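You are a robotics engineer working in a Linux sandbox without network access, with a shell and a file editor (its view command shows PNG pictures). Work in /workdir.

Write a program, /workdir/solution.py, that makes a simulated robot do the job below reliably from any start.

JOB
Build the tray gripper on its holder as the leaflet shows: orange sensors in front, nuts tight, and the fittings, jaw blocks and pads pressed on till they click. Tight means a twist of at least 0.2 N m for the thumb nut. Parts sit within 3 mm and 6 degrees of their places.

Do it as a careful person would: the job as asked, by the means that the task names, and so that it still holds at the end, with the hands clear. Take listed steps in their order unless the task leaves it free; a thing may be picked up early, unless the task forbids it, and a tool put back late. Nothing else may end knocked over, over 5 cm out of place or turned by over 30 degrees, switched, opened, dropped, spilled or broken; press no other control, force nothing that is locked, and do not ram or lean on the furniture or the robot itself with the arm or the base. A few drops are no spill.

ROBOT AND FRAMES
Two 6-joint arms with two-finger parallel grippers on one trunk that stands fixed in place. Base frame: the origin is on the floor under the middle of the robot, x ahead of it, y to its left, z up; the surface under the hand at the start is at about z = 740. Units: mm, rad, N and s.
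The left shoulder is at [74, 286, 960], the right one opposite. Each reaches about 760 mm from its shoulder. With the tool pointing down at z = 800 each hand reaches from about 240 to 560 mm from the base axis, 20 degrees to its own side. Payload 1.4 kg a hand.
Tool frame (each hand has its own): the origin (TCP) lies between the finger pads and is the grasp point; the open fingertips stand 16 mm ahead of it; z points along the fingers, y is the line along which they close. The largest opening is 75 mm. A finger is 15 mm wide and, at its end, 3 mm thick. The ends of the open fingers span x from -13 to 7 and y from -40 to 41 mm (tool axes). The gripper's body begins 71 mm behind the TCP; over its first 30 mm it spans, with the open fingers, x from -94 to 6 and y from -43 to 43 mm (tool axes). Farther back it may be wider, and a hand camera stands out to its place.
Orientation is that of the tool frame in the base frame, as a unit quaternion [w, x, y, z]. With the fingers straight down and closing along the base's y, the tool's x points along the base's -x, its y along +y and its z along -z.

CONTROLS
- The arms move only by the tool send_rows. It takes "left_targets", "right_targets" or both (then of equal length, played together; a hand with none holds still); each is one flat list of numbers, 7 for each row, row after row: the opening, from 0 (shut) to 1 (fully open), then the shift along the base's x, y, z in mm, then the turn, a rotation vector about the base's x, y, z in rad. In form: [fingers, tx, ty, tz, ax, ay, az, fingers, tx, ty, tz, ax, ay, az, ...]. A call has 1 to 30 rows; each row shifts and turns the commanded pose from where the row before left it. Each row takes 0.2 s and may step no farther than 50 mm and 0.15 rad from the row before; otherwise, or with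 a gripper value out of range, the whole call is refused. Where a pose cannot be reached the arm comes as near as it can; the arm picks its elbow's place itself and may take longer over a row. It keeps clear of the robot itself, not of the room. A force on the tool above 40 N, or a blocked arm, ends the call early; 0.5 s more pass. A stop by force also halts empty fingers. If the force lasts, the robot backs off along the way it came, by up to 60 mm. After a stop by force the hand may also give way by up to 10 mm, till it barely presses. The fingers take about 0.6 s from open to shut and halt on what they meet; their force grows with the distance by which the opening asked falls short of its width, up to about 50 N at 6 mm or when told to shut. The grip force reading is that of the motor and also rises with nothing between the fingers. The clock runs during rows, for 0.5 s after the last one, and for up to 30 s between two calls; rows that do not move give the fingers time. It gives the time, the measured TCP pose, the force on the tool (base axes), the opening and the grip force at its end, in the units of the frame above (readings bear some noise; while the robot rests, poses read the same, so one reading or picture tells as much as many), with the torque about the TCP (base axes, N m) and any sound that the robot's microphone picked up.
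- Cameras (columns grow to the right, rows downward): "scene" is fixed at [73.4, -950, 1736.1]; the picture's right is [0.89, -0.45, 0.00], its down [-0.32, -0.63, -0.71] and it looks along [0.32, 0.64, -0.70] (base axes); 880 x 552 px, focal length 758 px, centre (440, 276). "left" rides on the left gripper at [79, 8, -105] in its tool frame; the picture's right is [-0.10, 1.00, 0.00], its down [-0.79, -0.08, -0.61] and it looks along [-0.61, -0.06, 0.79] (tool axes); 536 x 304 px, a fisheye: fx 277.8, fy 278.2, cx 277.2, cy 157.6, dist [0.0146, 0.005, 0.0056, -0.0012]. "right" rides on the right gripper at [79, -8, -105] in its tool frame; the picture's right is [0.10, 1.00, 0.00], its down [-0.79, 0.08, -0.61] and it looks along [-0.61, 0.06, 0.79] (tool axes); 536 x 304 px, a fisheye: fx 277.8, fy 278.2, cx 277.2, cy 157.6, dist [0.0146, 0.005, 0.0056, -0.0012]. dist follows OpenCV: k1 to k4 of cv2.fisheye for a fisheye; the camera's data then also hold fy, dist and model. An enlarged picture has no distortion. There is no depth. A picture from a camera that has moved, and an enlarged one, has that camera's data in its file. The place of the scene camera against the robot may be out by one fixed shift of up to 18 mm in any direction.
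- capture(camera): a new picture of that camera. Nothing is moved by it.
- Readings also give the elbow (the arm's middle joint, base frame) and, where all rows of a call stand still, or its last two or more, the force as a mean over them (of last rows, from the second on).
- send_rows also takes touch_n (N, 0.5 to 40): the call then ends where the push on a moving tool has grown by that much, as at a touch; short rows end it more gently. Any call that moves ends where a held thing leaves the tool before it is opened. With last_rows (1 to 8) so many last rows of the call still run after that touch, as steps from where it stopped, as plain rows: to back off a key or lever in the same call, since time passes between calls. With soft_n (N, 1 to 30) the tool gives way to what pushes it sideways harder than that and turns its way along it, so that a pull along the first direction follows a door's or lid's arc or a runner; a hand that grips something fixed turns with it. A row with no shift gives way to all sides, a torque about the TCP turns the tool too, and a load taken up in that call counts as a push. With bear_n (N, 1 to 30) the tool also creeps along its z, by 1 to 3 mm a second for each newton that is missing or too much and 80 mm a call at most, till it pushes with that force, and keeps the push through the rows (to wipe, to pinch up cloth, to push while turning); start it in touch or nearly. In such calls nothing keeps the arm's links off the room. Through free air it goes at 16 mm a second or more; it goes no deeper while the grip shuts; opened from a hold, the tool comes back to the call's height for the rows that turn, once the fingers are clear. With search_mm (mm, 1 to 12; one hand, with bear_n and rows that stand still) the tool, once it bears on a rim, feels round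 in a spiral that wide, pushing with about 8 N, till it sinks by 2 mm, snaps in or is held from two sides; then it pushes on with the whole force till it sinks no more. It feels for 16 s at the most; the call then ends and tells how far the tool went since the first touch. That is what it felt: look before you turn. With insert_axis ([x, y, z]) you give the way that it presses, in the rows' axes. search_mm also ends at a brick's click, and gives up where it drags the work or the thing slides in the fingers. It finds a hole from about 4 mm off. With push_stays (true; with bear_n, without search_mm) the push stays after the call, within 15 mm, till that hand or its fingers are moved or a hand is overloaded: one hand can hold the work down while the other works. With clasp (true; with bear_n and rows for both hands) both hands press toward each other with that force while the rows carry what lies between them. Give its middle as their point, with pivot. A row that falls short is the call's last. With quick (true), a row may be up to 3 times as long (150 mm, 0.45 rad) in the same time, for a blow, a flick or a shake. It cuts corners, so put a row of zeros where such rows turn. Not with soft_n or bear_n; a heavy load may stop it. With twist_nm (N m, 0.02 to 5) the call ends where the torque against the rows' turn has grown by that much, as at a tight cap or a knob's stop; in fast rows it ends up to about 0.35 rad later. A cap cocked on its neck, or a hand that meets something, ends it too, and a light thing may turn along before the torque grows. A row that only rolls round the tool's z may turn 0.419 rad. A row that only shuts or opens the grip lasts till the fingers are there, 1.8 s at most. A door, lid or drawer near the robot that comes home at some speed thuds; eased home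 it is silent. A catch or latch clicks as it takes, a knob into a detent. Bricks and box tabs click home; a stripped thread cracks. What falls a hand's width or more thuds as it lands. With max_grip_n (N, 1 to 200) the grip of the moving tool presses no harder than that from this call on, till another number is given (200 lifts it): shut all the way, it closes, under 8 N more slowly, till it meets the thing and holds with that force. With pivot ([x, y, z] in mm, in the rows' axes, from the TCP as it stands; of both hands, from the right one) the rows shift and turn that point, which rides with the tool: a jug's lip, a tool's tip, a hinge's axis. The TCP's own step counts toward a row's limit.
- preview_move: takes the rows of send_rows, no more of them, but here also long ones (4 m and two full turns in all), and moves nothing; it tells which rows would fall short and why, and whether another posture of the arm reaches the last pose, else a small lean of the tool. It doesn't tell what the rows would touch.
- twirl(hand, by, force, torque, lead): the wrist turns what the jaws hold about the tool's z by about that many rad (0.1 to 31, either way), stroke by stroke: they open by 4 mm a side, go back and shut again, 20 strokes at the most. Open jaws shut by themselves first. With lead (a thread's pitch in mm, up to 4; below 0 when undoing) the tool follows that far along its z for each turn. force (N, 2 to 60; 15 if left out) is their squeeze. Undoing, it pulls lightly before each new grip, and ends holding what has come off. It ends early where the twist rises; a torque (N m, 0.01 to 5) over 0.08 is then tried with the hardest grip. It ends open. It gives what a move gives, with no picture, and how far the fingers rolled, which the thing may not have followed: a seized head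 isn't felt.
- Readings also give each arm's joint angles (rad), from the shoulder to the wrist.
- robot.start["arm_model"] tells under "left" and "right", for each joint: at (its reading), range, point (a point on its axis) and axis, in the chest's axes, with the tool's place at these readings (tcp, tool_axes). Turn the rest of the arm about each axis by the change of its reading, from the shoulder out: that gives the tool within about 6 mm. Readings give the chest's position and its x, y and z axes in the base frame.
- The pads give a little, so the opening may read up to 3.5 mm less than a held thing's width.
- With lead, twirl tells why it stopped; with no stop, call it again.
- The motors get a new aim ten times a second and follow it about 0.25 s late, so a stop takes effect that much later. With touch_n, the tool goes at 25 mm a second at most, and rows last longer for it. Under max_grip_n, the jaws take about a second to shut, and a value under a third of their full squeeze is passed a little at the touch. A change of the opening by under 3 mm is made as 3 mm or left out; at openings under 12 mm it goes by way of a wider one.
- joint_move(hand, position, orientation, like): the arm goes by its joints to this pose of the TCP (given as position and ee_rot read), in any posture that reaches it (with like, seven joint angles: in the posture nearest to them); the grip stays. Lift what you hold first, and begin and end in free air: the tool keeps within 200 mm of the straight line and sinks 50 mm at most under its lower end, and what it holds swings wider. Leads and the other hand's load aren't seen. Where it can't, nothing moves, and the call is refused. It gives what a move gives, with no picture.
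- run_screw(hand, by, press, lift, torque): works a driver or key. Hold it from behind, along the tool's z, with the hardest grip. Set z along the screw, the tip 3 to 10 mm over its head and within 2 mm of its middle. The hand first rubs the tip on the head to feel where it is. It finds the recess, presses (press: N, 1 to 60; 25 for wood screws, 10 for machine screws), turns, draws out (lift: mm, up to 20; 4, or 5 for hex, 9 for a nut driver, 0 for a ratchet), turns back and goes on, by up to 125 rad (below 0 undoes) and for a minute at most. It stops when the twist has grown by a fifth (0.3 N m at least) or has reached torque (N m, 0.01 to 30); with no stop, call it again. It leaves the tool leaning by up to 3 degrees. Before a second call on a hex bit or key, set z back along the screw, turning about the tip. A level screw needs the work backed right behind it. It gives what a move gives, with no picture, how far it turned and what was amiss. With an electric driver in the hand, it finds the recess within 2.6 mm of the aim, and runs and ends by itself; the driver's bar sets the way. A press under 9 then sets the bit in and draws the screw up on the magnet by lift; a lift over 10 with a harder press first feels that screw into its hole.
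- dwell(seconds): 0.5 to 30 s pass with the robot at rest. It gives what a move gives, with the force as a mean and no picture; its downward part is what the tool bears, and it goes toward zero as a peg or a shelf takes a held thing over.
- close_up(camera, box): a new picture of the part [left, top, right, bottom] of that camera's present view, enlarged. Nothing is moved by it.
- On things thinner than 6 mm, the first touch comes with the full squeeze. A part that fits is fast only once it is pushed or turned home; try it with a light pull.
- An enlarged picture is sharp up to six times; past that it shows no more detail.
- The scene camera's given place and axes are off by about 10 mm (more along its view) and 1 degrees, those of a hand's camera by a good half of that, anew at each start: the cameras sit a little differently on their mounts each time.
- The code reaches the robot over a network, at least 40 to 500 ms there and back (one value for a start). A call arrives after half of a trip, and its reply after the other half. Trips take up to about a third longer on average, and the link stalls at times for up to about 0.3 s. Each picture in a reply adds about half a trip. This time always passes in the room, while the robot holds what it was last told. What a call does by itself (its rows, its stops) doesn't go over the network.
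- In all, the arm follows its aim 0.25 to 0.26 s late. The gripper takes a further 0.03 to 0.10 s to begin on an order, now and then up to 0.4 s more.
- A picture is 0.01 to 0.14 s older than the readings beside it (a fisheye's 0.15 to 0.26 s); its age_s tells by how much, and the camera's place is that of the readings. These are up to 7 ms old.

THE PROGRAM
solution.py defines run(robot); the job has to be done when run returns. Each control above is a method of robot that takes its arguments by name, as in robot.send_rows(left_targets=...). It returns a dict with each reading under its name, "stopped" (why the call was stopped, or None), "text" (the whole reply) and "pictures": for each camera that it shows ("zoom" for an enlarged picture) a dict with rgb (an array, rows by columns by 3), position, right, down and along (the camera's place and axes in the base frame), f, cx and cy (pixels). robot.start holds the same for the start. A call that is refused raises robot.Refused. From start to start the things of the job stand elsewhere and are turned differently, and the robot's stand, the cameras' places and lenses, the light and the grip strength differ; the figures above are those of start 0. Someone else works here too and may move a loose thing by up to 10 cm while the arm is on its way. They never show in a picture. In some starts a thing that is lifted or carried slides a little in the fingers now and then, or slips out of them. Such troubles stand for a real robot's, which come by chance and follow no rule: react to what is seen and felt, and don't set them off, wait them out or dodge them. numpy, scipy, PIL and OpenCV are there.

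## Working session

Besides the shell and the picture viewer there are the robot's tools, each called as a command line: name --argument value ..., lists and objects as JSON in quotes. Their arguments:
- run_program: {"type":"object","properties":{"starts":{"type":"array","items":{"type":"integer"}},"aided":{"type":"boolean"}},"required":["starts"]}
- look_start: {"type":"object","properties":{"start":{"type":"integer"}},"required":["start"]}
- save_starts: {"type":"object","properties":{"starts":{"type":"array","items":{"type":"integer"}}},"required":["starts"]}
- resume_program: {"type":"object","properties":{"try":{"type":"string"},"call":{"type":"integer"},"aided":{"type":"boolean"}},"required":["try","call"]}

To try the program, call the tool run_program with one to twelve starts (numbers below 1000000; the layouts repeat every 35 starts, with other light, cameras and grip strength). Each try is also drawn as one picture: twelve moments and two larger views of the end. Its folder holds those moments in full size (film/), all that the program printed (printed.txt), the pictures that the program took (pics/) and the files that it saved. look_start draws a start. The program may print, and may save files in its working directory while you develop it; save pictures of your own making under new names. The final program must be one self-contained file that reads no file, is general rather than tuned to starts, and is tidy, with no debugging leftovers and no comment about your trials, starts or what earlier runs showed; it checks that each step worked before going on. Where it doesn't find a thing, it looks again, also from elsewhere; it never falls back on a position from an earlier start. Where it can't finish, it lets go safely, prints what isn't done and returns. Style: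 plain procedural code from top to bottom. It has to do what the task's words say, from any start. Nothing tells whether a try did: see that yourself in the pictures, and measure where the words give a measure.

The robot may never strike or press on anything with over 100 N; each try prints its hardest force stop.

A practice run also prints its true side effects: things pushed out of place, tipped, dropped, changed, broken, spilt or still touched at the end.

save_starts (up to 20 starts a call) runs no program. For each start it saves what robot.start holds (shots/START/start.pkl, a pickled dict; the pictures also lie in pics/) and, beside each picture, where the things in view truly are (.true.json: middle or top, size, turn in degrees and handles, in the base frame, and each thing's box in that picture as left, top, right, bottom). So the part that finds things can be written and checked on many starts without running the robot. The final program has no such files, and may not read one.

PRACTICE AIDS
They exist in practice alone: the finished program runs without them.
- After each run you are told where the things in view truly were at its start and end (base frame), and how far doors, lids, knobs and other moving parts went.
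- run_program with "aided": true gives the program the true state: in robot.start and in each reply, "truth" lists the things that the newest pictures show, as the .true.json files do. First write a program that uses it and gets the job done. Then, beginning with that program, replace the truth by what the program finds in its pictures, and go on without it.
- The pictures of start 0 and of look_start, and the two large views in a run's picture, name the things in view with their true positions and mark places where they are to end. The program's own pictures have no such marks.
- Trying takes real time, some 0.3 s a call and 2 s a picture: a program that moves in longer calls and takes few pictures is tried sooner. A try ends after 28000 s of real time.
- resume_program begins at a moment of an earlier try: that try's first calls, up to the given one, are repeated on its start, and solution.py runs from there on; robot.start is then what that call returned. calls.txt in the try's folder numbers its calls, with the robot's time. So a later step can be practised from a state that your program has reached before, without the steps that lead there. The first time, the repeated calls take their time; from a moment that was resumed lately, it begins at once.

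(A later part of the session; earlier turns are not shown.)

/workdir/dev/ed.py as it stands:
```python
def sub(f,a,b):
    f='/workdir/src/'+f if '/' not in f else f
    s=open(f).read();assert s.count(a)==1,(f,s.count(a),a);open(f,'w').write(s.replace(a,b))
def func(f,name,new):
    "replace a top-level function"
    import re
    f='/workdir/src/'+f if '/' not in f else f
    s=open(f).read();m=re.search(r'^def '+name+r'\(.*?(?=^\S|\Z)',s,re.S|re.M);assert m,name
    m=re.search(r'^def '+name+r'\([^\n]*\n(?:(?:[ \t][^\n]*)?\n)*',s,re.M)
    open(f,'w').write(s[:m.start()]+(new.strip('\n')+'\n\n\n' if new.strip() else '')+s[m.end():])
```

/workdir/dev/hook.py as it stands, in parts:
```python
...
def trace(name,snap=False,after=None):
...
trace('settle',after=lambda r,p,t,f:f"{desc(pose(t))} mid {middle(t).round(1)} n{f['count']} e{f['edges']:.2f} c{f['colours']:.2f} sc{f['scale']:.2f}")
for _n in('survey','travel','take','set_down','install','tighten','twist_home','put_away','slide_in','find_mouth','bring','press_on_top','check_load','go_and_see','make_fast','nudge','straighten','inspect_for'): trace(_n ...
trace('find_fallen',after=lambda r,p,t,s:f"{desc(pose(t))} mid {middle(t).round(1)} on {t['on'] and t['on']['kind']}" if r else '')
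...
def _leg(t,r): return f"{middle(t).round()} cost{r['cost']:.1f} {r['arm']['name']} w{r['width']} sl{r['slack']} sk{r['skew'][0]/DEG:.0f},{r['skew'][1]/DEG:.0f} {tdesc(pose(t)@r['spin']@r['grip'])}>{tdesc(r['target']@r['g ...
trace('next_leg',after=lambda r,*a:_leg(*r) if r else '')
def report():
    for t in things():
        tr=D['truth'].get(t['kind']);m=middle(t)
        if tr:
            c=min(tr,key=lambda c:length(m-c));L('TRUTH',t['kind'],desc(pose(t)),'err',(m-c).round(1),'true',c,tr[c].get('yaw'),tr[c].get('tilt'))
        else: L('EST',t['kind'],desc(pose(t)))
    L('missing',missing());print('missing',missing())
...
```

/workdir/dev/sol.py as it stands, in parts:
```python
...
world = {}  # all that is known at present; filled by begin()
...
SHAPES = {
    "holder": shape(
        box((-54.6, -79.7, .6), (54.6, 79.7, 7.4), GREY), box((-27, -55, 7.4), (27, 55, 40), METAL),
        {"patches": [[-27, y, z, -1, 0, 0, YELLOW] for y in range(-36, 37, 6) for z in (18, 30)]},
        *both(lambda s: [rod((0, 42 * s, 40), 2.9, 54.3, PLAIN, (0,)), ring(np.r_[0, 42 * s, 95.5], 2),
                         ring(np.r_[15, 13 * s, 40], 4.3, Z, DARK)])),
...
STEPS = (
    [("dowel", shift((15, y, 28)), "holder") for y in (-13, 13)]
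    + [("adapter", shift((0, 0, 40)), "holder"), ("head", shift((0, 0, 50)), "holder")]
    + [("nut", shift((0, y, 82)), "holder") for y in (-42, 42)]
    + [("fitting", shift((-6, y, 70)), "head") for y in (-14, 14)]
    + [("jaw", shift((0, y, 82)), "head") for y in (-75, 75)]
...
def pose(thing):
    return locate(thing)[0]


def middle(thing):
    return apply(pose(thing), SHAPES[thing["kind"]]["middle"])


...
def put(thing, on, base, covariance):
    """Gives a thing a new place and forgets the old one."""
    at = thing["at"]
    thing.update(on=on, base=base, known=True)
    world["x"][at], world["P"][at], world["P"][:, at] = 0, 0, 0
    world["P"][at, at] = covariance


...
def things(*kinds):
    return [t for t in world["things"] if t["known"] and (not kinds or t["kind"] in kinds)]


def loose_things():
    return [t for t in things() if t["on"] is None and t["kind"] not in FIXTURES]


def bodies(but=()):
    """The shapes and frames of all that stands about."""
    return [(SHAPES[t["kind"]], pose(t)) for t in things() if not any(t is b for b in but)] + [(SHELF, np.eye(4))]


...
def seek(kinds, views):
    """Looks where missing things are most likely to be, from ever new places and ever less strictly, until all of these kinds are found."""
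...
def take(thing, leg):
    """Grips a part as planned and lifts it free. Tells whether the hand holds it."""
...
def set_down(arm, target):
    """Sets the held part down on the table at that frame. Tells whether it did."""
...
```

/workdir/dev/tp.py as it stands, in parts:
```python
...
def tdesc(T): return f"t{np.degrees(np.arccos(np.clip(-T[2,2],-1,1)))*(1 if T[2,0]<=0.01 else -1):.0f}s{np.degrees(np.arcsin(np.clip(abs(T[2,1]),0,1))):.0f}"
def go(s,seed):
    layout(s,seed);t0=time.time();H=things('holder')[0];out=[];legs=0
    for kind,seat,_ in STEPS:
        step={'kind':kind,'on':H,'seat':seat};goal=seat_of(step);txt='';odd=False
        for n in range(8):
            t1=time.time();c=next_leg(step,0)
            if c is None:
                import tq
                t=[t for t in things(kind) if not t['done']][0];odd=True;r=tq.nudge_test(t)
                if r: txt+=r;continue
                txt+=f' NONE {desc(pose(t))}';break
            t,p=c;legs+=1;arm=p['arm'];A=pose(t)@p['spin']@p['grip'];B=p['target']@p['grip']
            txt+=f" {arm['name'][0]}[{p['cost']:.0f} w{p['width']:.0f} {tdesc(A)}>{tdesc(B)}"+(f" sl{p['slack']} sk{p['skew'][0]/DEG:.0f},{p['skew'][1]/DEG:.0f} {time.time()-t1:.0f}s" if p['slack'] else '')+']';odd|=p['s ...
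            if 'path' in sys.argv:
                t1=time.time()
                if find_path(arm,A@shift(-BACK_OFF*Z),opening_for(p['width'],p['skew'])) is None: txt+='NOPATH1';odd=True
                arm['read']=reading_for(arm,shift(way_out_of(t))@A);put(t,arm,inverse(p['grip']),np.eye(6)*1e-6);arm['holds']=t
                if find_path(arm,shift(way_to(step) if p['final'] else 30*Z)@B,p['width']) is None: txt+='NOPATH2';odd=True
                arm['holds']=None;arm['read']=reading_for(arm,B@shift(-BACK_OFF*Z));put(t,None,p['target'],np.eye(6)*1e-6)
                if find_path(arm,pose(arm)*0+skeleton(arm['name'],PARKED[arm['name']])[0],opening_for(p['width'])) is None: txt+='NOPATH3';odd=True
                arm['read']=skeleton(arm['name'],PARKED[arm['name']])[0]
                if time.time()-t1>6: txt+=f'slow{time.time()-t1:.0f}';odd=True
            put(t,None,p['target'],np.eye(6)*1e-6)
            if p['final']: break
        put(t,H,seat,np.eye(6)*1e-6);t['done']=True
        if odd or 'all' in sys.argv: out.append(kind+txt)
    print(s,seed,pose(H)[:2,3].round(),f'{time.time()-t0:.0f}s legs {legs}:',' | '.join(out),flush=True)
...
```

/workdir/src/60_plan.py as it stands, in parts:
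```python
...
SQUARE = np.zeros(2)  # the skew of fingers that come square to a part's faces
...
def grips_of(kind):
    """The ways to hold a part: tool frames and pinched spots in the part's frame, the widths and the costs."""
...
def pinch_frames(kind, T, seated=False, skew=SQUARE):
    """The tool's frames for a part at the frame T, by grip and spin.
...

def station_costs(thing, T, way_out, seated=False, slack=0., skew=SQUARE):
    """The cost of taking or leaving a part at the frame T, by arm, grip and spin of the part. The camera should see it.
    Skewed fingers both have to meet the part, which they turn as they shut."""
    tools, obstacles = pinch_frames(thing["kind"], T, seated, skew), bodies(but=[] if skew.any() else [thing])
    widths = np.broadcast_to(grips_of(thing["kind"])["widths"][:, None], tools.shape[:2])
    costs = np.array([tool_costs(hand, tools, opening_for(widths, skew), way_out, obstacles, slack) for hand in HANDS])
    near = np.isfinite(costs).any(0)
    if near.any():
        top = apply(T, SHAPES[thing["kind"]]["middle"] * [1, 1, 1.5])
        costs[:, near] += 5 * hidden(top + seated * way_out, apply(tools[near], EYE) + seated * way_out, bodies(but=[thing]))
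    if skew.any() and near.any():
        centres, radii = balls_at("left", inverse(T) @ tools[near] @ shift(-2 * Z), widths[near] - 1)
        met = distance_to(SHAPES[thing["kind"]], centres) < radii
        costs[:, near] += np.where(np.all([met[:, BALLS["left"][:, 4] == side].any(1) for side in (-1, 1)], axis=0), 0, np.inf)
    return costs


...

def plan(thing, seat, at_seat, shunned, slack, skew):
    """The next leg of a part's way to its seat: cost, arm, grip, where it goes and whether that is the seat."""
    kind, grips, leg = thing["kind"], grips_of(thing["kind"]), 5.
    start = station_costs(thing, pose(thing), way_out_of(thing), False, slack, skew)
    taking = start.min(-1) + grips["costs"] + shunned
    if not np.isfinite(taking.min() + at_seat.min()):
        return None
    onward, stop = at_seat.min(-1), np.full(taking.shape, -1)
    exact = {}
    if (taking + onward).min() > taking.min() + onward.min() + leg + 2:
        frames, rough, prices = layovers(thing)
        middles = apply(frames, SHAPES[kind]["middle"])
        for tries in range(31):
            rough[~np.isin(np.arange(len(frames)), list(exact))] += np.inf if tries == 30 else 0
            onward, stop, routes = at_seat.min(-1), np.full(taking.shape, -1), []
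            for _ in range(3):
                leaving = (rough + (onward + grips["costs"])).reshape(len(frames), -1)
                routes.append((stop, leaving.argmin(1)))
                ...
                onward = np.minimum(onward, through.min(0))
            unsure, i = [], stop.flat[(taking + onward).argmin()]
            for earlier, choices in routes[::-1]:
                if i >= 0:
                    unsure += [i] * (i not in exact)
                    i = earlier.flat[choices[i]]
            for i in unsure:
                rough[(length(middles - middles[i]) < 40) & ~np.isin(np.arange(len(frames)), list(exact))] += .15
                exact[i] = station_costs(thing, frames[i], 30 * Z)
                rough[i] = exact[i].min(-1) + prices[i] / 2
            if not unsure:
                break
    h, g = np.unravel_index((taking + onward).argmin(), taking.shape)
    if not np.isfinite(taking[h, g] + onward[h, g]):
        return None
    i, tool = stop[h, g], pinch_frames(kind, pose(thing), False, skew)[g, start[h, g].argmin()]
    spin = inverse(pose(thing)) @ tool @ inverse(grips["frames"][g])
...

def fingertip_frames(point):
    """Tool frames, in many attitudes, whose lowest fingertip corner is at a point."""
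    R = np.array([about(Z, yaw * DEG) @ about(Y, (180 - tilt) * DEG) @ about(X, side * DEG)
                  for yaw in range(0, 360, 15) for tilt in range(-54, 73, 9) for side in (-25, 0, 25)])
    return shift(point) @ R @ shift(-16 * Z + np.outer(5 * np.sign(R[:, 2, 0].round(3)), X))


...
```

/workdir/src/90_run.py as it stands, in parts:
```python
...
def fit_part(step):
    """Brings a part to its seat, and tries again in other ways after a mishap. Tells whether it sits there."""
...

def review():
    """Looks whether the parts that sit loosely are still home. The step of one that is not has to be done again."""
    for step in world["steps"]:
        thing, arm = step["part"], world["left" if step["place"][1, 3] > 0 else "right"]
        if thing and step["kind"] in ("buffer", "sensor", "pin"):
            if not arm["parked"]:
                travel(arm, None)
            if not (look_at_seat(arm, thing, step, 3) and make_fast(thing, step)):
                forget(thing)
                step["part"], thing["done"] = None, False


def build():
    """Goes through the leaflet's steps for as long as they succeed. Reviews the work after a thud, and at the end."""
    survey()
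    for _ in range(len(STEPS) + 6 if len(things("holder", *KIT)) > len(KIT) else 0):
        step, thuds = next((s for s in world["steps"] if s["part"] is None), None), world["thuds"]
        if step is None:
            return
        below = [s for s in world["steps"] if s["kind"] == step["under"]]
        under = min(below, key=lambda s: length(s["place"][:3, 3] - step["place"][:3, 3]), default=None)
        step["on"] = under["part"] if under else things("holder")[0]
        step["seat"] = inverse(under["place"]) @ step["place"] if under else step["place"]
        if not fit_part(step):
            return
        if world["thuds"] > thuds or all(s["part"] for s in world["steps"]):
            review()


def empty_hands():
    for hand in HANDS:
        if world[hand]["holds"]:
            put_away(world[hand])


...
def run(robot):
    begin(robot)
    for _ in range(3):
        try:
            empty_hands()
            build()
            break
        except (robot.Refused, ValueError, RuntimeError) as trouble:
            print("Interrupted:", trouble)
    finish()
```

```bash
cd /workdir; cat > /tmp/p47.py <<'E'
from ed import *
f='60_plan.py'
sub(f,'''def station_costs(thing, T, way_out, seated=False, slack=0., skew=SQUARE):
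    """The cost of taking or leaving a part at the frame T, by arm, grip and spin of the part. The camera should see it.
    Skewed fingers both have to meet the part, which they turn as they shut."""
    tools, obstacles = pinch_frames(thing["kind"], T, seated, skew), bodies(but=[] if skew.any() else [thing])
''','''def station_costs(thing, T, way_out, seated=False, slack=0., skew=SQUARE, later=()):
    """The cost of taking or leaving a part at the frame T, by arm, grip and spin of the part. The camera should see it.
    Skewed fingers both have to meet the part, which they turn as they shut. later: obstacles that are yet to come."""
    tools, obstacles = pinch_frames(thing["kind"], T, seated, skew), [*bodies(but=[] if skew.any() else [thing]), *later]
''')
sub(f,'''def plan(thing, seat, at_seat, shunned, slack, skew):
    """The next leg of a part's way to its seat: cost, arm, grip, where it goes and whether that is the seat."""
''','''def plan(thing, seat, at_seat, shunned, slack, skew, later=()):
    """The next leg of a part's way to its seat: cost, arm, grip, where it goes and whether that is the seat.
    With obstacles that are yet to come, it goes to a place on the table where they do not hinder."""
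''')
sub(f,'''    if (taking + onward).min() > taking.min() + onward.min() + leg + 2:''','''    if later or (taking + onward).min() > taking.min() + onward.min() + leg + 2:''')
sub(f,'''            for _ in range(3):
                leaving = (rough + (onward + grips["costs"])).reshape(len(frames), -1)
''','''            for must_stop in (False, False, bool(later)):
                leaving = (rough + (onward + grips["costs"])).reshape(len(frames), -1)
                onward = np.where(must_stop, np.inf, onward)
''')
sub(f,'''exact[i] = station_costs(thing, frames[i], 30 * Z)''','''exact[i] = station_costs(thing, frames[i], 30 * Z, later=later)''')
sub(f,'''def fingertip_frames(point):''','''def way_aside(thing):
    """A leg to an open place for a loose part that the growing assembly would hem in. None for any other."""
    places = [(step, pose(things("holder")[0]) @ step["place"]) for step in world["steps"] if step["part"] is None]
    own = max((i for i, (step, _) in enumerate(places) if step["kind"] == thing["kind"]), default=0)
    later, seat = [(SHAPES[step["kind"]], T) for step, T in places[:own]], places[own][1]
    for slack in (0, 1) if later else ():
        now, then = ((station_costs(thing, pose(thing), 30 * Z, False, slack, SQUARE, more).min(-1)
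                      + grips_of(thing["kind"])["costs"]).min() for more in ([], later))
        if then > now + 7:
            at_seat = station_costs(thing, seat, seat[:3, 2] * 25, True, 1, SQUARE, later)
            return plan(thing, seat, at_seat, 0, slack, SQUARE, later)
        if np.isfinite(then):
            break
    return None


def fingertip_frames(point):''')
f='90_run.py'
sub(f,'''def review():''','''def make_way():
    """Moves the loose parts that the growing assembly would hem in."""
    for thing in loose_things():
        for _ in range(3):
            leg = way_aside(thing) if thing["known"] else None
            if leg is None or take(thing, leg) and set_down(leg["arm"], leg["target"]):
                break
            empty_hands()
            seek([thing["kind"]], 20)


def review():''')
sub(f,'''        if not fit_part(step):
            return
''','''        if step["kind"] == "head":
            make_way()
        if not fit_part(step):
            return
''')
f='/workdir/dev/tp.py'
sub(f,'''    for kind,seat,_ in STEPS:
        step=''','''    world['steps']=[{'kind':k,'place':p,'under':u,'part':None} for k,p,u in STEPS]
    for no,(kind,seat,_) in enumerate(STEPS):
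        if kind=='head':
            for t in loose_things():
                t1=time.time();p=way_aside(t)
                if p: out.append(f"ASIDE {t['kind']}{(middle(t)-pose(H)[:3,3])[:2].round()} {p['arm']['name'][0]} c{p['cost']:.0f} sl{p['slack']} w{p['width']:.0f} {tdesc(pose(t)@p['spin']@p['grip'])}>{tdesc(p['target']@p['grip'])} {(p['target']-pose(H))[:2,3].round()} {time.time()-t1:.0f}s");put(t,None,p['target'],np.eye(6)*1e-6);legs+=1
        world['steps'][no]['part']=1
        step=''')
sub('/workdir/dev/hook.py',"'straighten','inspect_for')","'straighten','aim','review','make_way')")
sub('/workdir/dev/hook.py',"def report():","trace('way_aside',after=lambda r,t:_leg(t,r) if r else '')\ndef report():")
E
cd dev; PYTHONPATH=. python3 /tmp/p47.py; cd ..; python3 build.py dev/hook.py; grep -n "def loose_things" -A4 src/*.py; cd dev; (OMP_NUM_THREADS=1 timeout 500 python3 tl.py "[1,2,14,0,3,4,5,6,7,8]" 0 > /tmp/a.txt 2>&1 &); OMP_NUM_THREADS=1 timeout 500 python3 tl.py "range(9,20)" 0 > /tmp/b.txt 2>&1; sleep 5; cut -c1-600 /tmp/a.txt /tmp/b.txt
```

```text
2764 lines
src/40_filter.py:175:def loose_things():
src/40_filter.py-176-    return [t for t in things() if t["on"] is None and t["kind"] not in FIXTURES]
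src/40_filter.py-177-
src/40_filter.py-178-
src/40_filter.py-179-def bodies(but=()):
1 0 [481. 100.] 12s legs 24: ASIDE buffer[  83. -117.] r c11 sl0 w16 t27s0>t27s0 [-119.  -82.] 1s | jaw l[20 w32 t-29s12>t63s0 sl0.5 sk12,0 2s] l[4 w24 t-54s0>t36s0]
2 0 [481.   0.] 8s legs 21: adapter r[5 w52 t36s0>t36s0 sl0.5 sk0,15 1s] | ASIDE buffer[  65. -128.] r c11 sl0 w16 t18s0>t18s0 [-119.  -72.] 1s
14 0 [531. -50.] 9s legs 23: ASIDE buffer[  -7. -111.] r c12 sl0 w16 t9s0>t9s0 [-133.  -22.] 1s | jaw l[18 w32 t39s12>t-54s0 sl1 sk-12,15 2s] r[5 w24 t-45s0>t45s0]
0 0 [431. -50.] 9s legs 22: pad r[4 w16 t29s12>t27s0 sl0.5 sk-12,0 1s]
3 0 [431.  50.] 9s legs 22: jaw l[20 w32 t38s12>t-54s0 sl0.5 sk-12,0 3s] l[6 w24 t-45s0>t45s0]
4 0 [431. -50.] 11s legs 22: pad r[7 w16 t27s0>t27s0 sl2 sk0,0 0s]
5 0 [531. 100.] 9s legs 23: pad r[12 w16 t-23s12>t-18s0 sl1 sk-12,-15 2s] l[3 w16 t27s0>t27s0]
6 0 [481. 100.] 10s legs 23: 
7 0 [431.   0.] 7s legs 20: 
8 0 [431. -50.] 9s legs 22: pad r[11 w16 t36s0>t36s0 sl1 sk0,0 0s]
9 0 [431.   0.] 11s legs 21: pad r[4 w16 t38s12>t36s0 sl0.5 sk12,0 1s]
10 0 [431.   0.] 10s legs 21: 
11 0 [481.  50.] 11s legs 22: jaw l[5 w24 t39s12>t36s0 sl1 sk12,-15 1s] | pad r[12 w16 t39s12>t36s0 sl1 sk12,-15 2s] l[2 w16 t18s0>t18s0]
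12 0 [431.   0.] 10s legs 22: pad r[4 w16 t38s12>t36s0 sl0.5 sk-12,0 0s]
13 0 [431.   0.] 9s legs 23: 
14 0 [531. -50.] 9s legs 23: ASIDE buffer[  -7. -111.] r c12 sl0 w16 t9s0>t9s0 [-133.  -22.] 1s | jaw l[18 w32 t39s12>t-54s0 sl1 sk-12,15 2s] r[5 w24 t-45s0>t45s0]
15 0 [431.   0.] 9s legs 23: 
16 0 [481.  50.] 10s legs 24: jaw r[28 w32 t36s0>t-54s0] r[15 w24 t63s0>t-27s0] r[3 w24 t27s0>t27s0] | jaw l[28 w32 t54s0>t-36s0 sl1 sk0,0 1s] l[9 w24 t-18s0>t72s0] | pad r[17 w16 t48s12>t45s0 sl1 sk12,-15 1s] l[2 w16 t18s0>t18s0]
17 0 [481.  50.] 8s legs 20: pad r[8 w16 t55s12>t54s0 sl0.5 sk12,0 2s]
18 0 [431. 150.] 10s legs 23: jaw l[21 w32 t-29s12>t63s0 sl0.5 sk12,0 2s] l[4 w24 t-54s0>t36s0]
19 0 [531. 150.] 15s legs 24: adapter NUDGE(l t43s20 [-37.  90.]->[-32.  40.   0.] pred[-34.  83.   0.] -46.0 tilt0.0>-74.4 tilt0.0 5s) l[12 w52 t36s0>t36s0] l[2 w52 t0s0>t0s0] | ASIDE jaw[152. 126.] l c12 sl0 w24 t36s0>t36s0 [-115.  138.] 1s | pad r[16 w16 t39s12>t36s0 sl1 sk-12,15 1s] l[3 w16 t27s0>t27s0]
```

```bash
cd /workdir; ls dev/KEEP; df -h /workdir | tail -1; du -sh runs
```

```text
dev/KEEP
/dev/vda        252G  8.8G   73G  11% /
6.8G	runs
```

run_program --starts '[14,19,1,2,6,7]' --aided true

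```text
start 14: the program ran to its end; ended at 1508 s after 891 calls; force stops 0; side effects: none; picture: runs/025_start14/film.png
truly, at the start (base frame, mm): adapter plate middle [491.0, 234.0, 745.0], turned -97.0 degrees; gripper head middle [403.0, 149.0, 760.0], turned -91.0 degrees; dowel pin middle [486.0, -502.0, 755.0], turned 161.0 degrees; finger plate middle [590.0, -243.0, 799.0], turned -90.0 degrees; lock pin middle [535.0, -374.0, 764.0], turned 90.0 degrees; tray sensor middle [401.0, -354.0, 768.0], turned -90.0 degrees; rubber buffer middle [524.0, -161.0, 757.0], turned 115.0 degrees; dowel pin middle [698.0, -488.0, 755.0], turned -164.0 degrees; finger plate middle [590.0, -287.0, 799.0], turned -90.0 degrees; lock pin middle [535.0, -426.0, 764.0], turned 90.0 degrees; tray sensor middle [449.0, -354.0, 768.0], turned -90.0 degrees; rubber buffer middle [352.0, -369.0, 756.0], turned 8.0 degrees; thumb nut middle [467.0, 88.0, 747.0], turned -177.0 degrees; air fitting middle [401.0, -306.0, 763.0], turned -90.0 degrees; jaw block middle [625.0, 99.0, 752.0], turned -10.0 degrees; finger pad middle [612.0, -332.0, 749.0], turned -63.0 degrees
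truly, at the end (base frame, mm): adapter plate middle [530.0, -50.0, 785.0], turned -90.0 degrees; gripper head middle [529.0, -50.0, 810.0], turned -90.0 degrees; dowel pin middle [545.0, -63.0, 783.0], turned -149.0 degrees; finger plate middle [530.0, 24.0, 889.0], turned -90.0 degrees; lock pin middle [529.0, 33.0, 844.0], turned 178.0 degrees; tray sensor middle [482.0, -125.0, 865.0], turned -75.0 degrees; rubber buffer middle [576.0, 25.0, 858.0], turned 102.0 degrees; finger plate middle [530.0, -125.0, 889.0], turned -91.0 degrees; lock pin middle [530.0, -133.0, 844.0], turned 170.0 degrees; tray sensor middle [483.0, 25.0, 865.0], turned -30.0 degrees; rubber buffer middle [576.0, -126.0, 858.0], turned -7.0 degrees; thumb nut middle [530.0, -8.0, 829.0], turned 135.0 degrees; air fitting middle [523.0, -36.0, 827.0], turned -90.0 degrees; jaw block middle [529.0, 25.0, 838.0], turned 90.0 degrees; finger pad middle [530.0, -125.0, 943.0], turned -90.0 degrees; thumb nut middle [530.0, -92.0, 829.0], turned 63.0 degrees
The tray gripper is built.
missing []
real 2758 s, clock 1500, calls 891, pics 350

start 19: the program ran to its end; ended at 1464 s after 889 calls; force stops 2, the hardest at 40 N; side effects: none; picture: runs/025_start19/film.png
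truly, at the start (base frame, mm): adapter plate middle [684.0, 168.0, 745.0], turned -136.0 degrees; gripper head middle [418.0, 418.0, 760.0], turned 142.0 degrees; dowel pin middle [524.0, 262.0, 755.0], turned 159.0 degrees; finger plate middle [590.0, -43.0, 799.0], turned -90.0 degrees; lock pin middle [535.0, -174.0, 764.0], turned 90.0 degrees; tray sensor middle [401.0, -154.0, 768.0], turned -90.0 degrees; rubber buffer middle [503.0, -198.0, 760.0], turned -71.0 degrees; dowel pin middle [550.0, -280.0, 755.0], turned 81.0 degrees; finger plate middle [590.0, -87.0, 799.0], turned -90.0 degrees; lock pin middle [535.0, -226.0, 764.0], turned 90.0 degrees; tray sensor middle [449.0, -154.0, 768.0], turned -90.0 degrees; rubber buffer middle [351.0, -92.0, 756.0], turned 164.0 degrees; thumb nut middle [449.0, 175.0, 747.0], turned -79.0 degrees; air fitting middle [401.0, -106.0, 763.0], turned -90.0 degrees; jaw block middle [692.0, 332.0, 756.0], turned -79.0 degrees; finger pad middle [639.0, -130.0, 749.0], turned 117.0 degrees
truly, at the end (base frame, mm): adapter plate middle [530.0, 149.0, 785.0], turned -89.0 degrees; gripper head middle [529.0, 151.0, 810.0], turned -90.0 degrees; dowel pin middle [545.0, 137.0, 783.0], turned 148.0 degrees; finger plate middle [530.0, 225.0, 889.0], turned -92.0 degrees; lock pin middle [530.0, 233.0, 844.0], turned 168.0 degrees; tray sensor middle [482.0, 227.0, 865.0], turned -92.0 degrees; rubber buffer middle [576.0, 224.0, 858.0], turned -4.0 degrees; finger plate middle [530.0, 76.0, 889.0], turned -90.0 degrees; lock pin middle [529.0, 68.0, 844.0], turned 9.0 degrees; tray sensor middle [482.0, 76.0, 865.0], turned -119.0 degrees; rubber buffer middle [576.0, 76.0, 858.0], turned -164.0 degrees; thumb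 nut middle [530.0, 192.0, 829.0], turned -84.0 degrees; air fitting middle [523.0, 137.0, 827.0], turned -118.0 degrees; jaw block middle [529.0, 76.0, 838.0], turned -90.0 degrees; finger pad middle [530.0, 224.0, 943.0], turned 88.0 degrees; thumb nut middle [530.0, 108.0, 829.0], turned -86.0 degrees
The tray gripper is built.
missing []
real 2639 s, clock 1459, calls 889, pics 296

start 1: the program ran to its end; ended at 1530 s after 797 calls; force stops 0; side effects: none; picture: runs/025_start1/film.png
truly, at the start (base frame, mm): adapter plate middle [484.0, 504.0, 745.0], turned -47.0 degrees; gripper head middle [433.0, 327.0, 760.0], turned -108.0 degrees; dowel pin middle [560.0, -353.0, 755.0], turned 118.0 degrees; finger plate middle [540.0, -93.0, 799.0], turned -90.0 degrees; lock pin middle [485.0, -224.0, 764.0], turned 90.0 degrees; tray sensor middle [351.0, -204.0, 768.0], turned -90.0 degrees; rubber buffer middle [516.0, -336.0, 757.0], turned -105.0 degrees; dowel pin middle [386.0, -2.0, 755.0], turned -171.0 degrees; finger plate middle [540.0, -137.0, 799.0], turned -90.0 degrees; lock pin middle [485.0, -276.0, 764.0], turned 90.0 degrees; tray sensor middle [399.0, -204.0, 768.0], turned -90.0 degrees; rubber buffer middle [564.0, -17.0, 756.0], turned -94.0 degrees; thumb nut middle [307.0, 183.0, 747.0], turned -176.0 degrees; air fitting middle [351.0, -156.0, 763.0], turned -90.0 degrees; jaw block middle [560.0, 186.0, 752.0], turned -160.0 degrees; finger pad middle [573.0, -185.0, 749.0], turned 104.0 degrees
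truly, at the end (base frame, mm): adapter plate middle [479.0, 101.0, 785.0], turned -90.0 degrees; gripper head middle [479.0, 101.0, 810.0], turned -90.0 degrees; finger plate middle [480.0, 25.0, 889.0], turned -89.0 degrees; lock pin middle [479.0, 184.0, 844.0], turned 171.0 degrees; tray sensor middle [432.0, 176.0, 865.0], turned -91.0 degrees; rubber buffer middle [527.0, 175.0, 858.0], turned -95.0 degrees; finger plate middle [479.0, 175.0, 889.0], turned -91.0 degrees; lock pin middle [480.0, 18.0, 844.0], turned 12.0 degrees; tray sensor middle [433.0, 25.0, 865.0], turned -93.0 degrees; rubber buffer middle [527.0, 26.0, 858.0], turned -123.0 degrees; thumb nut middle [480.0, 58.0, 829.0], turned 136.0 degrees; air fitting middle [473.0, 87.0, 827.0], turned -90.0 degrees; jaw block middle [479.0, 176.0, 838.0], turned -91.0 degrees; finger pad middle [480.0, 25.0, 943.0], turned 91.0 degrees; thumb nut middle [480.0, 142.0, 829.0], turned 166.0 degrees; air fitting middle [473.0, 115.0, 827.0], turned -90.0 degrees
The tray gripper is built.
missing []
real 2696 s, clock 1520, calls 797, pics 279

start 2: the program ran to its end; ended at 1363 s after 722 calls; force stops 0; side effects: none; picture: runs/025_start2/film.png
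truly, at the start (base frame, mm): adapter plate middle [596.0, 23.0, 745.0], turned -151.0 degrees; gripper head middle [442.0, 385.0, 760.0], turned 97.0 degrees; dowel pin middle [349.0, -51.0, 755.0], turned -63.0 degrees; finger plate middle [540.0, -193.0, 799.0], turned -90.0 degrees; lock pin middle [485.0, -324.0, 764.0], turned 90.0 degrees; tray sensor middle [351.0, -304.0, 768.0], turned -90.0 degrees; rubber buffer middle [475.0, -163.0, 757.0], turned -26.0 degrees; dowel pin middle [294.0, 37.0, 755.0], turned 69.0 degrees; finger plate middle [540.0, -237.0, 799.0], turned -90.0 degrees; lock pin middle [485.0, -376.0, 764.0], turned 90.0 degrees; tray sensor middle [399.0, -304.0, 768.0], turned -90.0 degrees; rubber buffer middle [546.0, -128.0, 756.0], turned -173.0 degrees; thumb nut middle [305.0, 82.0, 747.0], turned -139.0 degrees; air fitting middle [351.0, -256.0, 763.0], turned -90.0 degrees; jaw block middle [495.0, 236.0, 756.0], turned -67.0 degrees; finger pad middle [607.0, -313.0, 749.0], turned -105.0 degrees
truly, at the end (base frame, mm): adapter plate middle [481.0, 0.0, 785.0], turned -90.0 degrees; gripper head middle [480.0, 1.0, 810.0], turned -90.0 degrees; dowel pin middle [495.0, -13.0, 783.0], turned -23.0 degrees; finger plate middle [480.0, 75.0, 889.0], turned -89.0 degrees; lock pin middle [480.0, 84.0, 844.0], turned 180.0 degrees; tray sensor middle [433.0, 75.0, 865.0], turned 2.0 degrees; rubber buffer middle [526.0, -75.0, 858.0], turned -6.0 degrees; dowel pin middle [495.0, 13.0, 783.0], turned 101.0 degrees; finger plate middle [479.0, -74.0, 889.0], turned -90.0 degrees; lock pin middle [479.0, -82.0, 844.0], turned 169.0 degrees; tray sensor middle [432.0, -74.0, 865.0], turned -91.0 degrees; rubber buffer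 middle [527.0, 76.0, 858.0], turned -169.0 degrees; thumb nut middle [480.0, -42.0, 829.0], turned -171.0 degrees; air fitting middle [474.0, 15.0, 827.0], turned 30.0 degrees; jaw block middle [479.0, -74.0, 838.0], turned -91.0 degrees; finger pad middle [479.0, -74.0, 943.0], turned -90.0 degrees
The tray gripper is built.
missing []
real 2366 s, clock 1350, calls 722, pics 241

start 6: the program ran to its end; ended at 1251 s after 764 calls; force stops 0; side effects: none; picture: runs/025_start6/film.png
truly, at the start (base frame, mm): adapter plate middle [452.0, 284.0, 745.0], turned -86.0 degrees; gripper head middle [352.0, 430.0, 760.0], turned -82.0 degrees; dowel pin middle [306.0, -48.0, 755.0], turned -146.0 degrees; finger plate middle [540.0, -93.0, 799.0], turned -90.0 degrees; lock pin middle [485.0, -224.0, 764.0], turned 90.0 degrees; tray sensor middle [351.0, -204.0, 768.0], turned -90.0 degrees; rubber buffer middle [416.0, -28.0, 757.0], turned -76.0 degrees; dowel pin middle [450.0, -185.0, 755.0], turned -88.0 degrees; finger plate middle [540.0, -137.0, 799.0], turned -90.0 degrees; lock pin middle [485.0, -276.0, 764.0], turned 90.0 degrees; tray sensor middle [399.0, -204.0, 768.0], turned -90.0 degrees; rubber buffer middle [419.0, -362.0, 756.0], turned -155.0 degrees; thumb nut middle [325.0, 100.0, 747.0], turned -120.0 degrees; air fitting middle [351.0, -156.0, 763.0], turned -90.0 degrees; jaw block middle [587.0, 264.0, 752.0], turned 127.0 degrees; finger pad middle [564.0, -221.0, 749.0], turned -97.0 degrees
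truly, at the end (base frame, mm): adapter plate middle [479.0, 100.0, 785.0], turned -90.0 degrees; gripper head middle [479.0, 101.0, 810.0], turned -90.0 degrees; dowel pin middle [495.0, 87.0, 783.0], turned -122.0 degrees; finger plate middle [479.0, 176.0, 889.0], turned -88.0 degrees; lock pin middle [479.0, 184.0, 844.0], turned 172.0 degrees; tray sensor middle [432.0, 175.0, 865.0], turned -88.0 degrees; rubber buffer middle [526.0, 177.0, 858.0], turned -35.0 degrees; dowel pin middle [495.0, 113.0, 784.0], turned -37.0 degrees; finger plate middle [480.0, 26.0, 889.0], turned -89.0 degrees; lock pin middle [480.0, 18.0, 844.0], turned 171.0 degrees; tray sensor middle [433.0, 25.0, 865.0], turned -90.0 degrees; rubber buffer middle [526.0, 26.0, 858.0], turned -93.0 degrees; thumb nut middle [480.0, 142.0, 829.0], turned -163.0 degrees; air fitting middle [473.0, 87.0, 827.0], turned -90.0 degrees; jaw block middle [479.0, 176.0, 838.0], turned 92.0 degrees; finger pad middle [480.0, 26.0, 943.0], turned -89.0 degrees
The tray gripper is built.
missing []
real 2301 s, clock 1244, calls 764, pics 259

start 7: the program ran to its end; ended at 1372 s after 816 calls; force stops 0; side effects: none; picture: runs/025_start7/film.png
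truly, at the start (base frame, mm): adapter plate middle [448.0, 118.0, 745.0], turned 179.0 degrees; gripper head middle [307.0, 283.0, 760.0], turned -84.0 degrees; dowel pin middle [439.0, -130.0, 755.0], turned 86.0 degrees; finger plate middle [490.0, -193.0, 799.0], turned -90.0 degrees; lock pin middle [435.0, -324.0, 764.0], turned 90.0 degrees; tray sensor middle [301.0, -304.0, 768.0], turned -90.0 degrees; rubber buffer middle [598.0, -172.0, 757.0], turned -60.0 degrees; dowel pin middle [395.0, -249.0, 755.0], turned -163.0 degrees; finger plate middle [490.0, -237.0, 799.0], turned -90.0 degrees; lock pin middle [435.0, -376.0, 764.0], turned 90.0 degrees; tray sensor middle [349.0, -304.0, 768.0], turned -90.0 degrees; rubber buffer middle [578.0, -110.0, 756.0], turned 16.0 degrees; thumb nut middle [341.0, 93.0, 747.0], turned 142.0 degrees; air fitting middle [301.0, -256.0, 763.0], turned -90.0 degrees; jaw block middle [448.0, 198.0, 756.0], turned -98.0 degrees; finger pad middle [567.0, -321.0, 749.0], turned -120.0 degrees
truly, at the end (base frame, mm): adapter plate middle [429.0, 0.0, 785.0], turned -90.0 degrees; gripper head middle [430.0, 1.0, 810.0], turned -90.0 degrees; dowel pin middle [445.0, -13.0, 783.0], turned 93.0 degrees; finger plate middle [430.0, 76.0, 889.0], turned -90.0 degrees; lock pin middle [430.0, 83.0, 844.0], turned 179.0 degrees; tray sensor middle [383.0, 76.0, 865.0], turned -92.0 degrees; rubber buffer middle [477.0, 75.0, 858.0], turned -10.0 degrees; dowel pin middle [445.0, 13.0, 783.0], turned -166.0 degrees; finger plate middle [429.0, -74.0, 889.0], turned -90.0 degrees; lock pin middle [429.0, -83.0, 844.0], turned 169.0 degrees; tray sensor middle [383.0, -74.0, 865.0], turned -90.0 degrees; rubber buffer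 middle [477.0, -75.0, 858.0], turned 21.0 degrees; thumb nut middle [430.0, 42.0, 829.0], turned 118.0 degrees; air fitting middle [424.0, 15.0, 827.0], turned -53.0 degrees; jaw block middle [430.0, -74.0, 838.0], turned -90.0 degrees; finger pad middle [430.0, 76.0, 943.0], turned -90.0 degrees
The tray gripper is built.
missing []
real 2528 s, clock 1362, calls 816, pics 278
```

```bash
cd /workdir; cp solution.py dev/good_025.py; cp -r src dev/src_025; for s in 14 19 1; do echo == $s; python3 dev/sm.py 025_start$s/ | sed 's/ sk0,0//g' | cut -c1-260; done
```

```text
== 14
== 025_start14
survey 172.3 p 44  GO_AND_SEE FALLEN
dowel c57 p44: [r t18s0>t18s0] L6.76 p0.07 @[0.1 0. 0.3] y-0.0 t0.4  69s
dowel c84 p53: [l t18s0>t18s0 LAY] FORGET(dowel c88) - !take(c88) GO_AND_SEE - GO_AND_SEE - - GO_AND_SEE - - GO_AND_SEE - - GO_AND_SEE - GO_AND_SEE - - - GO_AND_SEE - - - GO_AND_SEE - - - GO_AND_SEE - - GO_AND_SEE - - GO_AND_SEE FOUND [r t45s0>t45s0] L5.67 p-0
adapter c195 p133: [l t45s0>t45s0] FORGET(adapter c198) FALLEN !take(c198) [l t18s0>t18s0 LAY] [r t-9s0>t-9s0] L50.9 p-0.5 @[-0.1 -0.1 0.1] y-0.1 t0.2  125s
head c239 p147: [r t27s0>t27s0] L39.8 p28.0 L28.1 p27.7 FEEL p0.28 @[-0.3 -0.1 0.3] y-0.2 t0.3  100s
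nut c271 p158: [r t18s0>t18s0] L12.7 L6.5 p5.96 @[0.1 0.1 6.3] y45.0 t0.1  209s
nut c336 p174: [r t27s0>t27s0] L9.39 p7.05 @[0.1 0.1 6.3] y45.2 t0.1  207s
fitting c405 p188: [r t18s0>t18s0] L7.24 p0.87 L0.61 L-0.5 <snap> L-3.2 @[-0. -0. 0.2] y-0.0 t0.4  92s
fitting c435 p197: [r t27s0>t27s0] L6.39 p1.02 L0.32 L-0.8 <snap> L-3.5 @[0. -0. -0.] y-0.0 t0.3  72s
jaw c466 p206: [l t45s0>t-45s0 LAY] [r t-54s0>t36s0] L2.7 p0.88 L-0.3 <snap> L-1.8 @[0.7 0.1 0.1] y-0.3 t0.4  169s
jaw c515 p219: [l t-31s12>t63s0 sl1 sk12,15 LAY] [l t-54s0>t36s0] L1.53 p0.39 L-0.1 <snap> L-2.5 @[0.7 1.6 -0.1] y0.3 t0.3  163s
buffer c561 p232: [r t27s0>t27s0] L4.58 p-0.1 @[0. -0.1 0.1] y-0.0 t0.3  66s
buffer c586 p241: [r t45s0>t45s0] L3.39 p-0.2 @[0. -0.1 0.1] y-0.0 t0.2  66s
sensor c610 p250: [r t9s0>t9s0] STOP(c619 row 6: the held thing left the tool [reset]) FORGET(sensor c619) !travel(c619) !bring(c619) !install(c619) GO_AND_SEE FALLEN [r t27s0>t27s0] L7.35 p1.51 @[-0.1 0.2 0.1] y0.0 t0.9  92s
sensor c647 p264: [r t27s0>t27s0] L7.84 p0.77 @[0.3 -0.2 0.1] y-0.0 t1.5  64s
plate c671 p273: [r t27s1>t27s0] L13.3 p-0.5 @[-0.2 -0. -0.2] y-0.1 t1.8  71s
plate c696 p282: [r t45s2>t45s0] L15.8 p-0.0 @[-0.2 -0. -0.1] y0.0 t0.4  65s
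pin c721 p291: [r t-18s15>t-9s0] !check_load(c736) L15.4 p-0.1 GO_AND_SEE @[0. -0. 0.6] y0.0 t1.1  74s
pin c747 p300: [r t-1s0>t45s45] !bring(c757) !install(c757) PUT_AWAY [r t0s0>t45s45] !check_load(c775) !check_load(c778) L25.2 !check_load(c784) L12.3 p0.81 @[-0. 0.1 0. ] y0.0 t1.0  118s
pad c794 p312: [r t27s0>t27s2] L1.96 p0.97 L0.57 <snap> L-1.3 @[0.5 -0. 0.2] y0.3 t0.8  122s
pad c834 p325: [r t45s0>t45s0] L2.0 p0.63 L0.13 L-1.0 L-4.0 <snap> L-8.2 @[0.1 0.1 0.2] y0.3 t0.4  150s
 !review(c891) missing [] 2758.4s
== 19
== 025_start19
survey 148.7 p 37  GO_AND_SEE - GO_AND_SEE FALLEN
dowel c52 p37: [l t18s0>t18s0] !check_load(c66) L5.16 p0.54 @[0. 0. 0.2] y-0.0 t0.3  57s
dowel c79 p46: [r t45s0>t45s0] L5.3 p0.35 @[0.1 0.1 0.5] y-0.0 t1.0  73s
adapter c107 p55: NONE NUDGE FORGET(adapter c117) GO_AND_SEE FOUND NONE NUDGE FORGET(adapter c123) - GO_AND_SEE - - GO_AND_SEE FALLEN NONE NUDGE !travel(c138) NONE NUDGE FORGET(adapter c148) GO_AND_SEE FOUND [r t45s0>t45s0 sl0.5 sk0,-15 LAY] FORGET(adapter c15
head c243 p99: [l t-9s0>t-9s0] L41.0 p-1.2 @[-0.1 -0. -0. ] y0.2 t0.3  82s
nut c270 p108: [l t18s0>t18s0] L9.85 p5.49 @[0.3 0.1 6.2] y-36.7 t0.2 STOP(c320 row 13: the force on the tool passed its limit at 40 N (the)  267s
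nut c346 p122: [l t18s0>t18s0] L9.76 p6.24 @[-0.2 -0.4 6.5] y-51.1 t0.8  191s
fitting c404 p136: [l t27s0>t27s0] !check_load(c413) L4.57 p0.89 L-0.4 L-0.9 <snap> L-2.8 @[-0. -0. -0.1] y0.0 t0.4  93s
fitting c434 p145: [l t27s0>t27s0] !check_load(c443) L7.54 p1.55 L0.46 L-0.7 <snap> L-2.5 @[-0. -0. -0.1] y0.0 t0.4  82s
jaw c464 p154: [l t45s0>t45s0] L2.7 p1.13 L0.0 <snap> L-1.6 @[-0.2 0.1 0.4] y-0.2 t0.2  78s
jaw c493 p163: [l t54s0>t54s0] L8.72 L8.69 L6.35 L3.59 p0.95 L0.49 L-0.3 L-3.4 STOP(c536 row 7: the force on the tool passed its limit at 40 N (the) L-7.8 @[-0.1 0.1 1.2] y-0.4 t0.6 PRESS_ON_TOP <snap> @[-0.2 0. 0.2] y-1.5 t0.1  214s
buffer c553 p179: [l t36s0>t36s0] L5.88 p0.05 @[0. 0.1 0.1] y-0.0 t0.2  54s
buffer c577 p188: [r t18s0>t18s0 LAY] [l t27s0>t27s0] L6.85 p0.22 @[0. -0.1 0.2] y-0.0 t0.4  108s
sensor c618 p201: [r t27s0>t27s0] L11.3 L3.09 p0.81 @[0.1 -0. -0. ] y-0.0 t0.3  63s
sensor c645 p210: [l t27s0>t27s0] !check_load(c663) L8.54 p0.33 @[-0.1 -0.2 0.2] y0.0 t0.7  61s
plate c672 p219: [r t54s1>t54s0] L14.7 p0.23 @[-0. 0. -0.3] y0.2 t1.1  67s
plate c696 p228: [l t54s2>t54s0] L13.9 p-0.4 @[0. -0. -0.2] y0.1 t1.1  62s
pin c721 p237: [r t-41s30>t-64s60] !check_load(c738) !check_load(c741) L20.4 p-0.0 @[-0. -0.1 0.4] y-0.0 t1.3  71s
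pin c750 p247: [l t53s30>t60s45] !check_load(c763) !check_load(c766) L16.7 p-0.3 @[0. 0.1 0.2] y-0.0 t1.1  80s
pad c775 p254: [r t27s0>t27s0 LAY] [l t36s0>t36s1] L1.65 p0.48 L-0.2 <snap> L-1.8 @[0.2 0.1 0.1] y-0.2 t0.3  147s
pad c830 p271: [r t36s0>t36s0 LAY] [l t27s0>t27s1] L5.37 p0.31 L-0.7 <snap> L-2.1 @[0.1 0. 0.1] y-0.1 t0.1  134s
 !review(c889) missing [] 2639.0s
== 1
== 025_start1
survey 187.8 p 38  GO_AND_SEE GO_AND_SEE FALLEN
dowel c52 p38: [l t9s0>t9s0] !check_load(c65) !check_load(c68) L7.79 p0.79 @[0.1 -0. 0.2] y0.0 t0.3  62s
dowel c77 p47: [r t36s0>t36s0] L4.0 p-0.1 @[0.1 0.1 0.5] y-0.0 t0.6  78s
adapter c104 p56: [l t9s0>t9s0] STOP(c113 ow 3: the held thing left the tool [reset]) FORGET(adapter c113) !check_load(c113) !take(c113) GO_AND_SEE FOUND [l t27s0>t27s0] L47.7 p39.4 L31.9 p0.46 @[-0.4 0.2 0.1] y0.1 t0.1  116s
head c158 p73: [l t0s0>t0s0] L41.1 p28.6 L27.6 p27.7 FEEL p0.5 @[-0.3 0.5 -0.1] y-0.0 t0.3  128s
nut c191 p84: [l t9s0>t9s0] L7.46 p5.83 @[-0. -0.1 6.1] y-9.0 t0.2  193s
nut c245 p98: [l t0s0>t0s0] L12.8 L9.58 p6.31 @[-0. 0. 6.1] y-119.7 t0.2  222s
fitting c307 p115: [l t18s0>t18s0] L5.66 p1.44 L0.29 L0.53 <snap> L-2.3 @[0. -0. -0.] y0.0 t0.0  89s
fitting c336 p124: [l t27s0>t27s0] L7.14 p1.93 L0.6 L0.19 <snap> L-1.8 @[-0.1 0. 0.2] y-0.0 t1.2  90s
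jaw c365 p133: [l t27s0>t27s0] L2.97 p1.44 L0.07 <snap> L-1.4 @[-0. -0.1 0.1] y-0.1 t0.3  94s
jaw c393 p142: [l t36s0>t-54s0 LAY] [l t-18s0>t72s0] L7.31 L5.79 L7.42 L4.84 p2.22 L1.54 L1.14 L0.4 <snap> L-1.9 @[0. 0.1 -0. ] y-0.5 t0.1  227s
buffer c452 p157: [l t27s0>t27s0] <thud> STOP(c462 row 8: the held thing left the tool [reset] {'heard': 'thud') <T : thud> FORGET(buffer c462) !travel(c462) !bring(c462) !install(c462) GO_AND_SEE FOUND [l t45s0>t-45s0] L1.45 p0.91 @[-0. -0.2 0. ] y-0.0 t0.5  
buffer c492 p173: [r t54s0>t54s0] L4.7 p-0.8 @[0.1 0. 0.1] y-0.0 t0.5  81s
sensor c517 p182: [r t18s0>t18s0] L4.34 p-0.3 @[-0.1 -0.1 0.1] y0.0 t1.0  73s
sensor c540 p191: [l t27s0>t27s0] L7.86 p0.66 @[0. 0. -0.1] y0.0 t0.3  81s
plate c565 p200: [r t36s2>t36s0] L13.0 p-0.6 @[-0.1 -0. -0.6] y0.1 t0.2  88s
plate c589 p209: [l t54s1>t54s0] L16.0 p0.51 @[0.2 -0.1 -0.3] y0.0 t1.5  71s
pin c613 p218: [r t-40s30>t-64s60] !check_load(c628) L18.3 p8.4 L5.4 p5.52 L4.8 p4.07 !check_load(c640) FEEL p-0.1 !slide_in(c642) <pop> <T : pop> !check_load(c646) !check_load(c649) L18.5 p2.34 L0.14 p-0.7 @[0. 0. 0.8] y0.0 t0.8  225s
pin c660 p230: [l t53s30>t60s45] !check_load(c674) !check_load(c677) L17.7 p-0.8 @[0.1 -0.3 1.1] y0.0 t1.7  89s
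pad c686 p237: [r t36s0>t36s0] L3.75 p2.22 L1.38 <snap, snap> L-1.9 @[0.2 0.2 0.1] y-0.6 t0.9  119s
pad c727 p250: [r t22s12>t18s0 sl0.5 sk12,0 LAY] [l t18s0>t18s1] L4.82 p1.42 L0.41 <snap> L-0.8 @[-0.2 -0. -0.4] y-0.2 t0.8  181s
 !review(c797) missing [] 2695.8s
```

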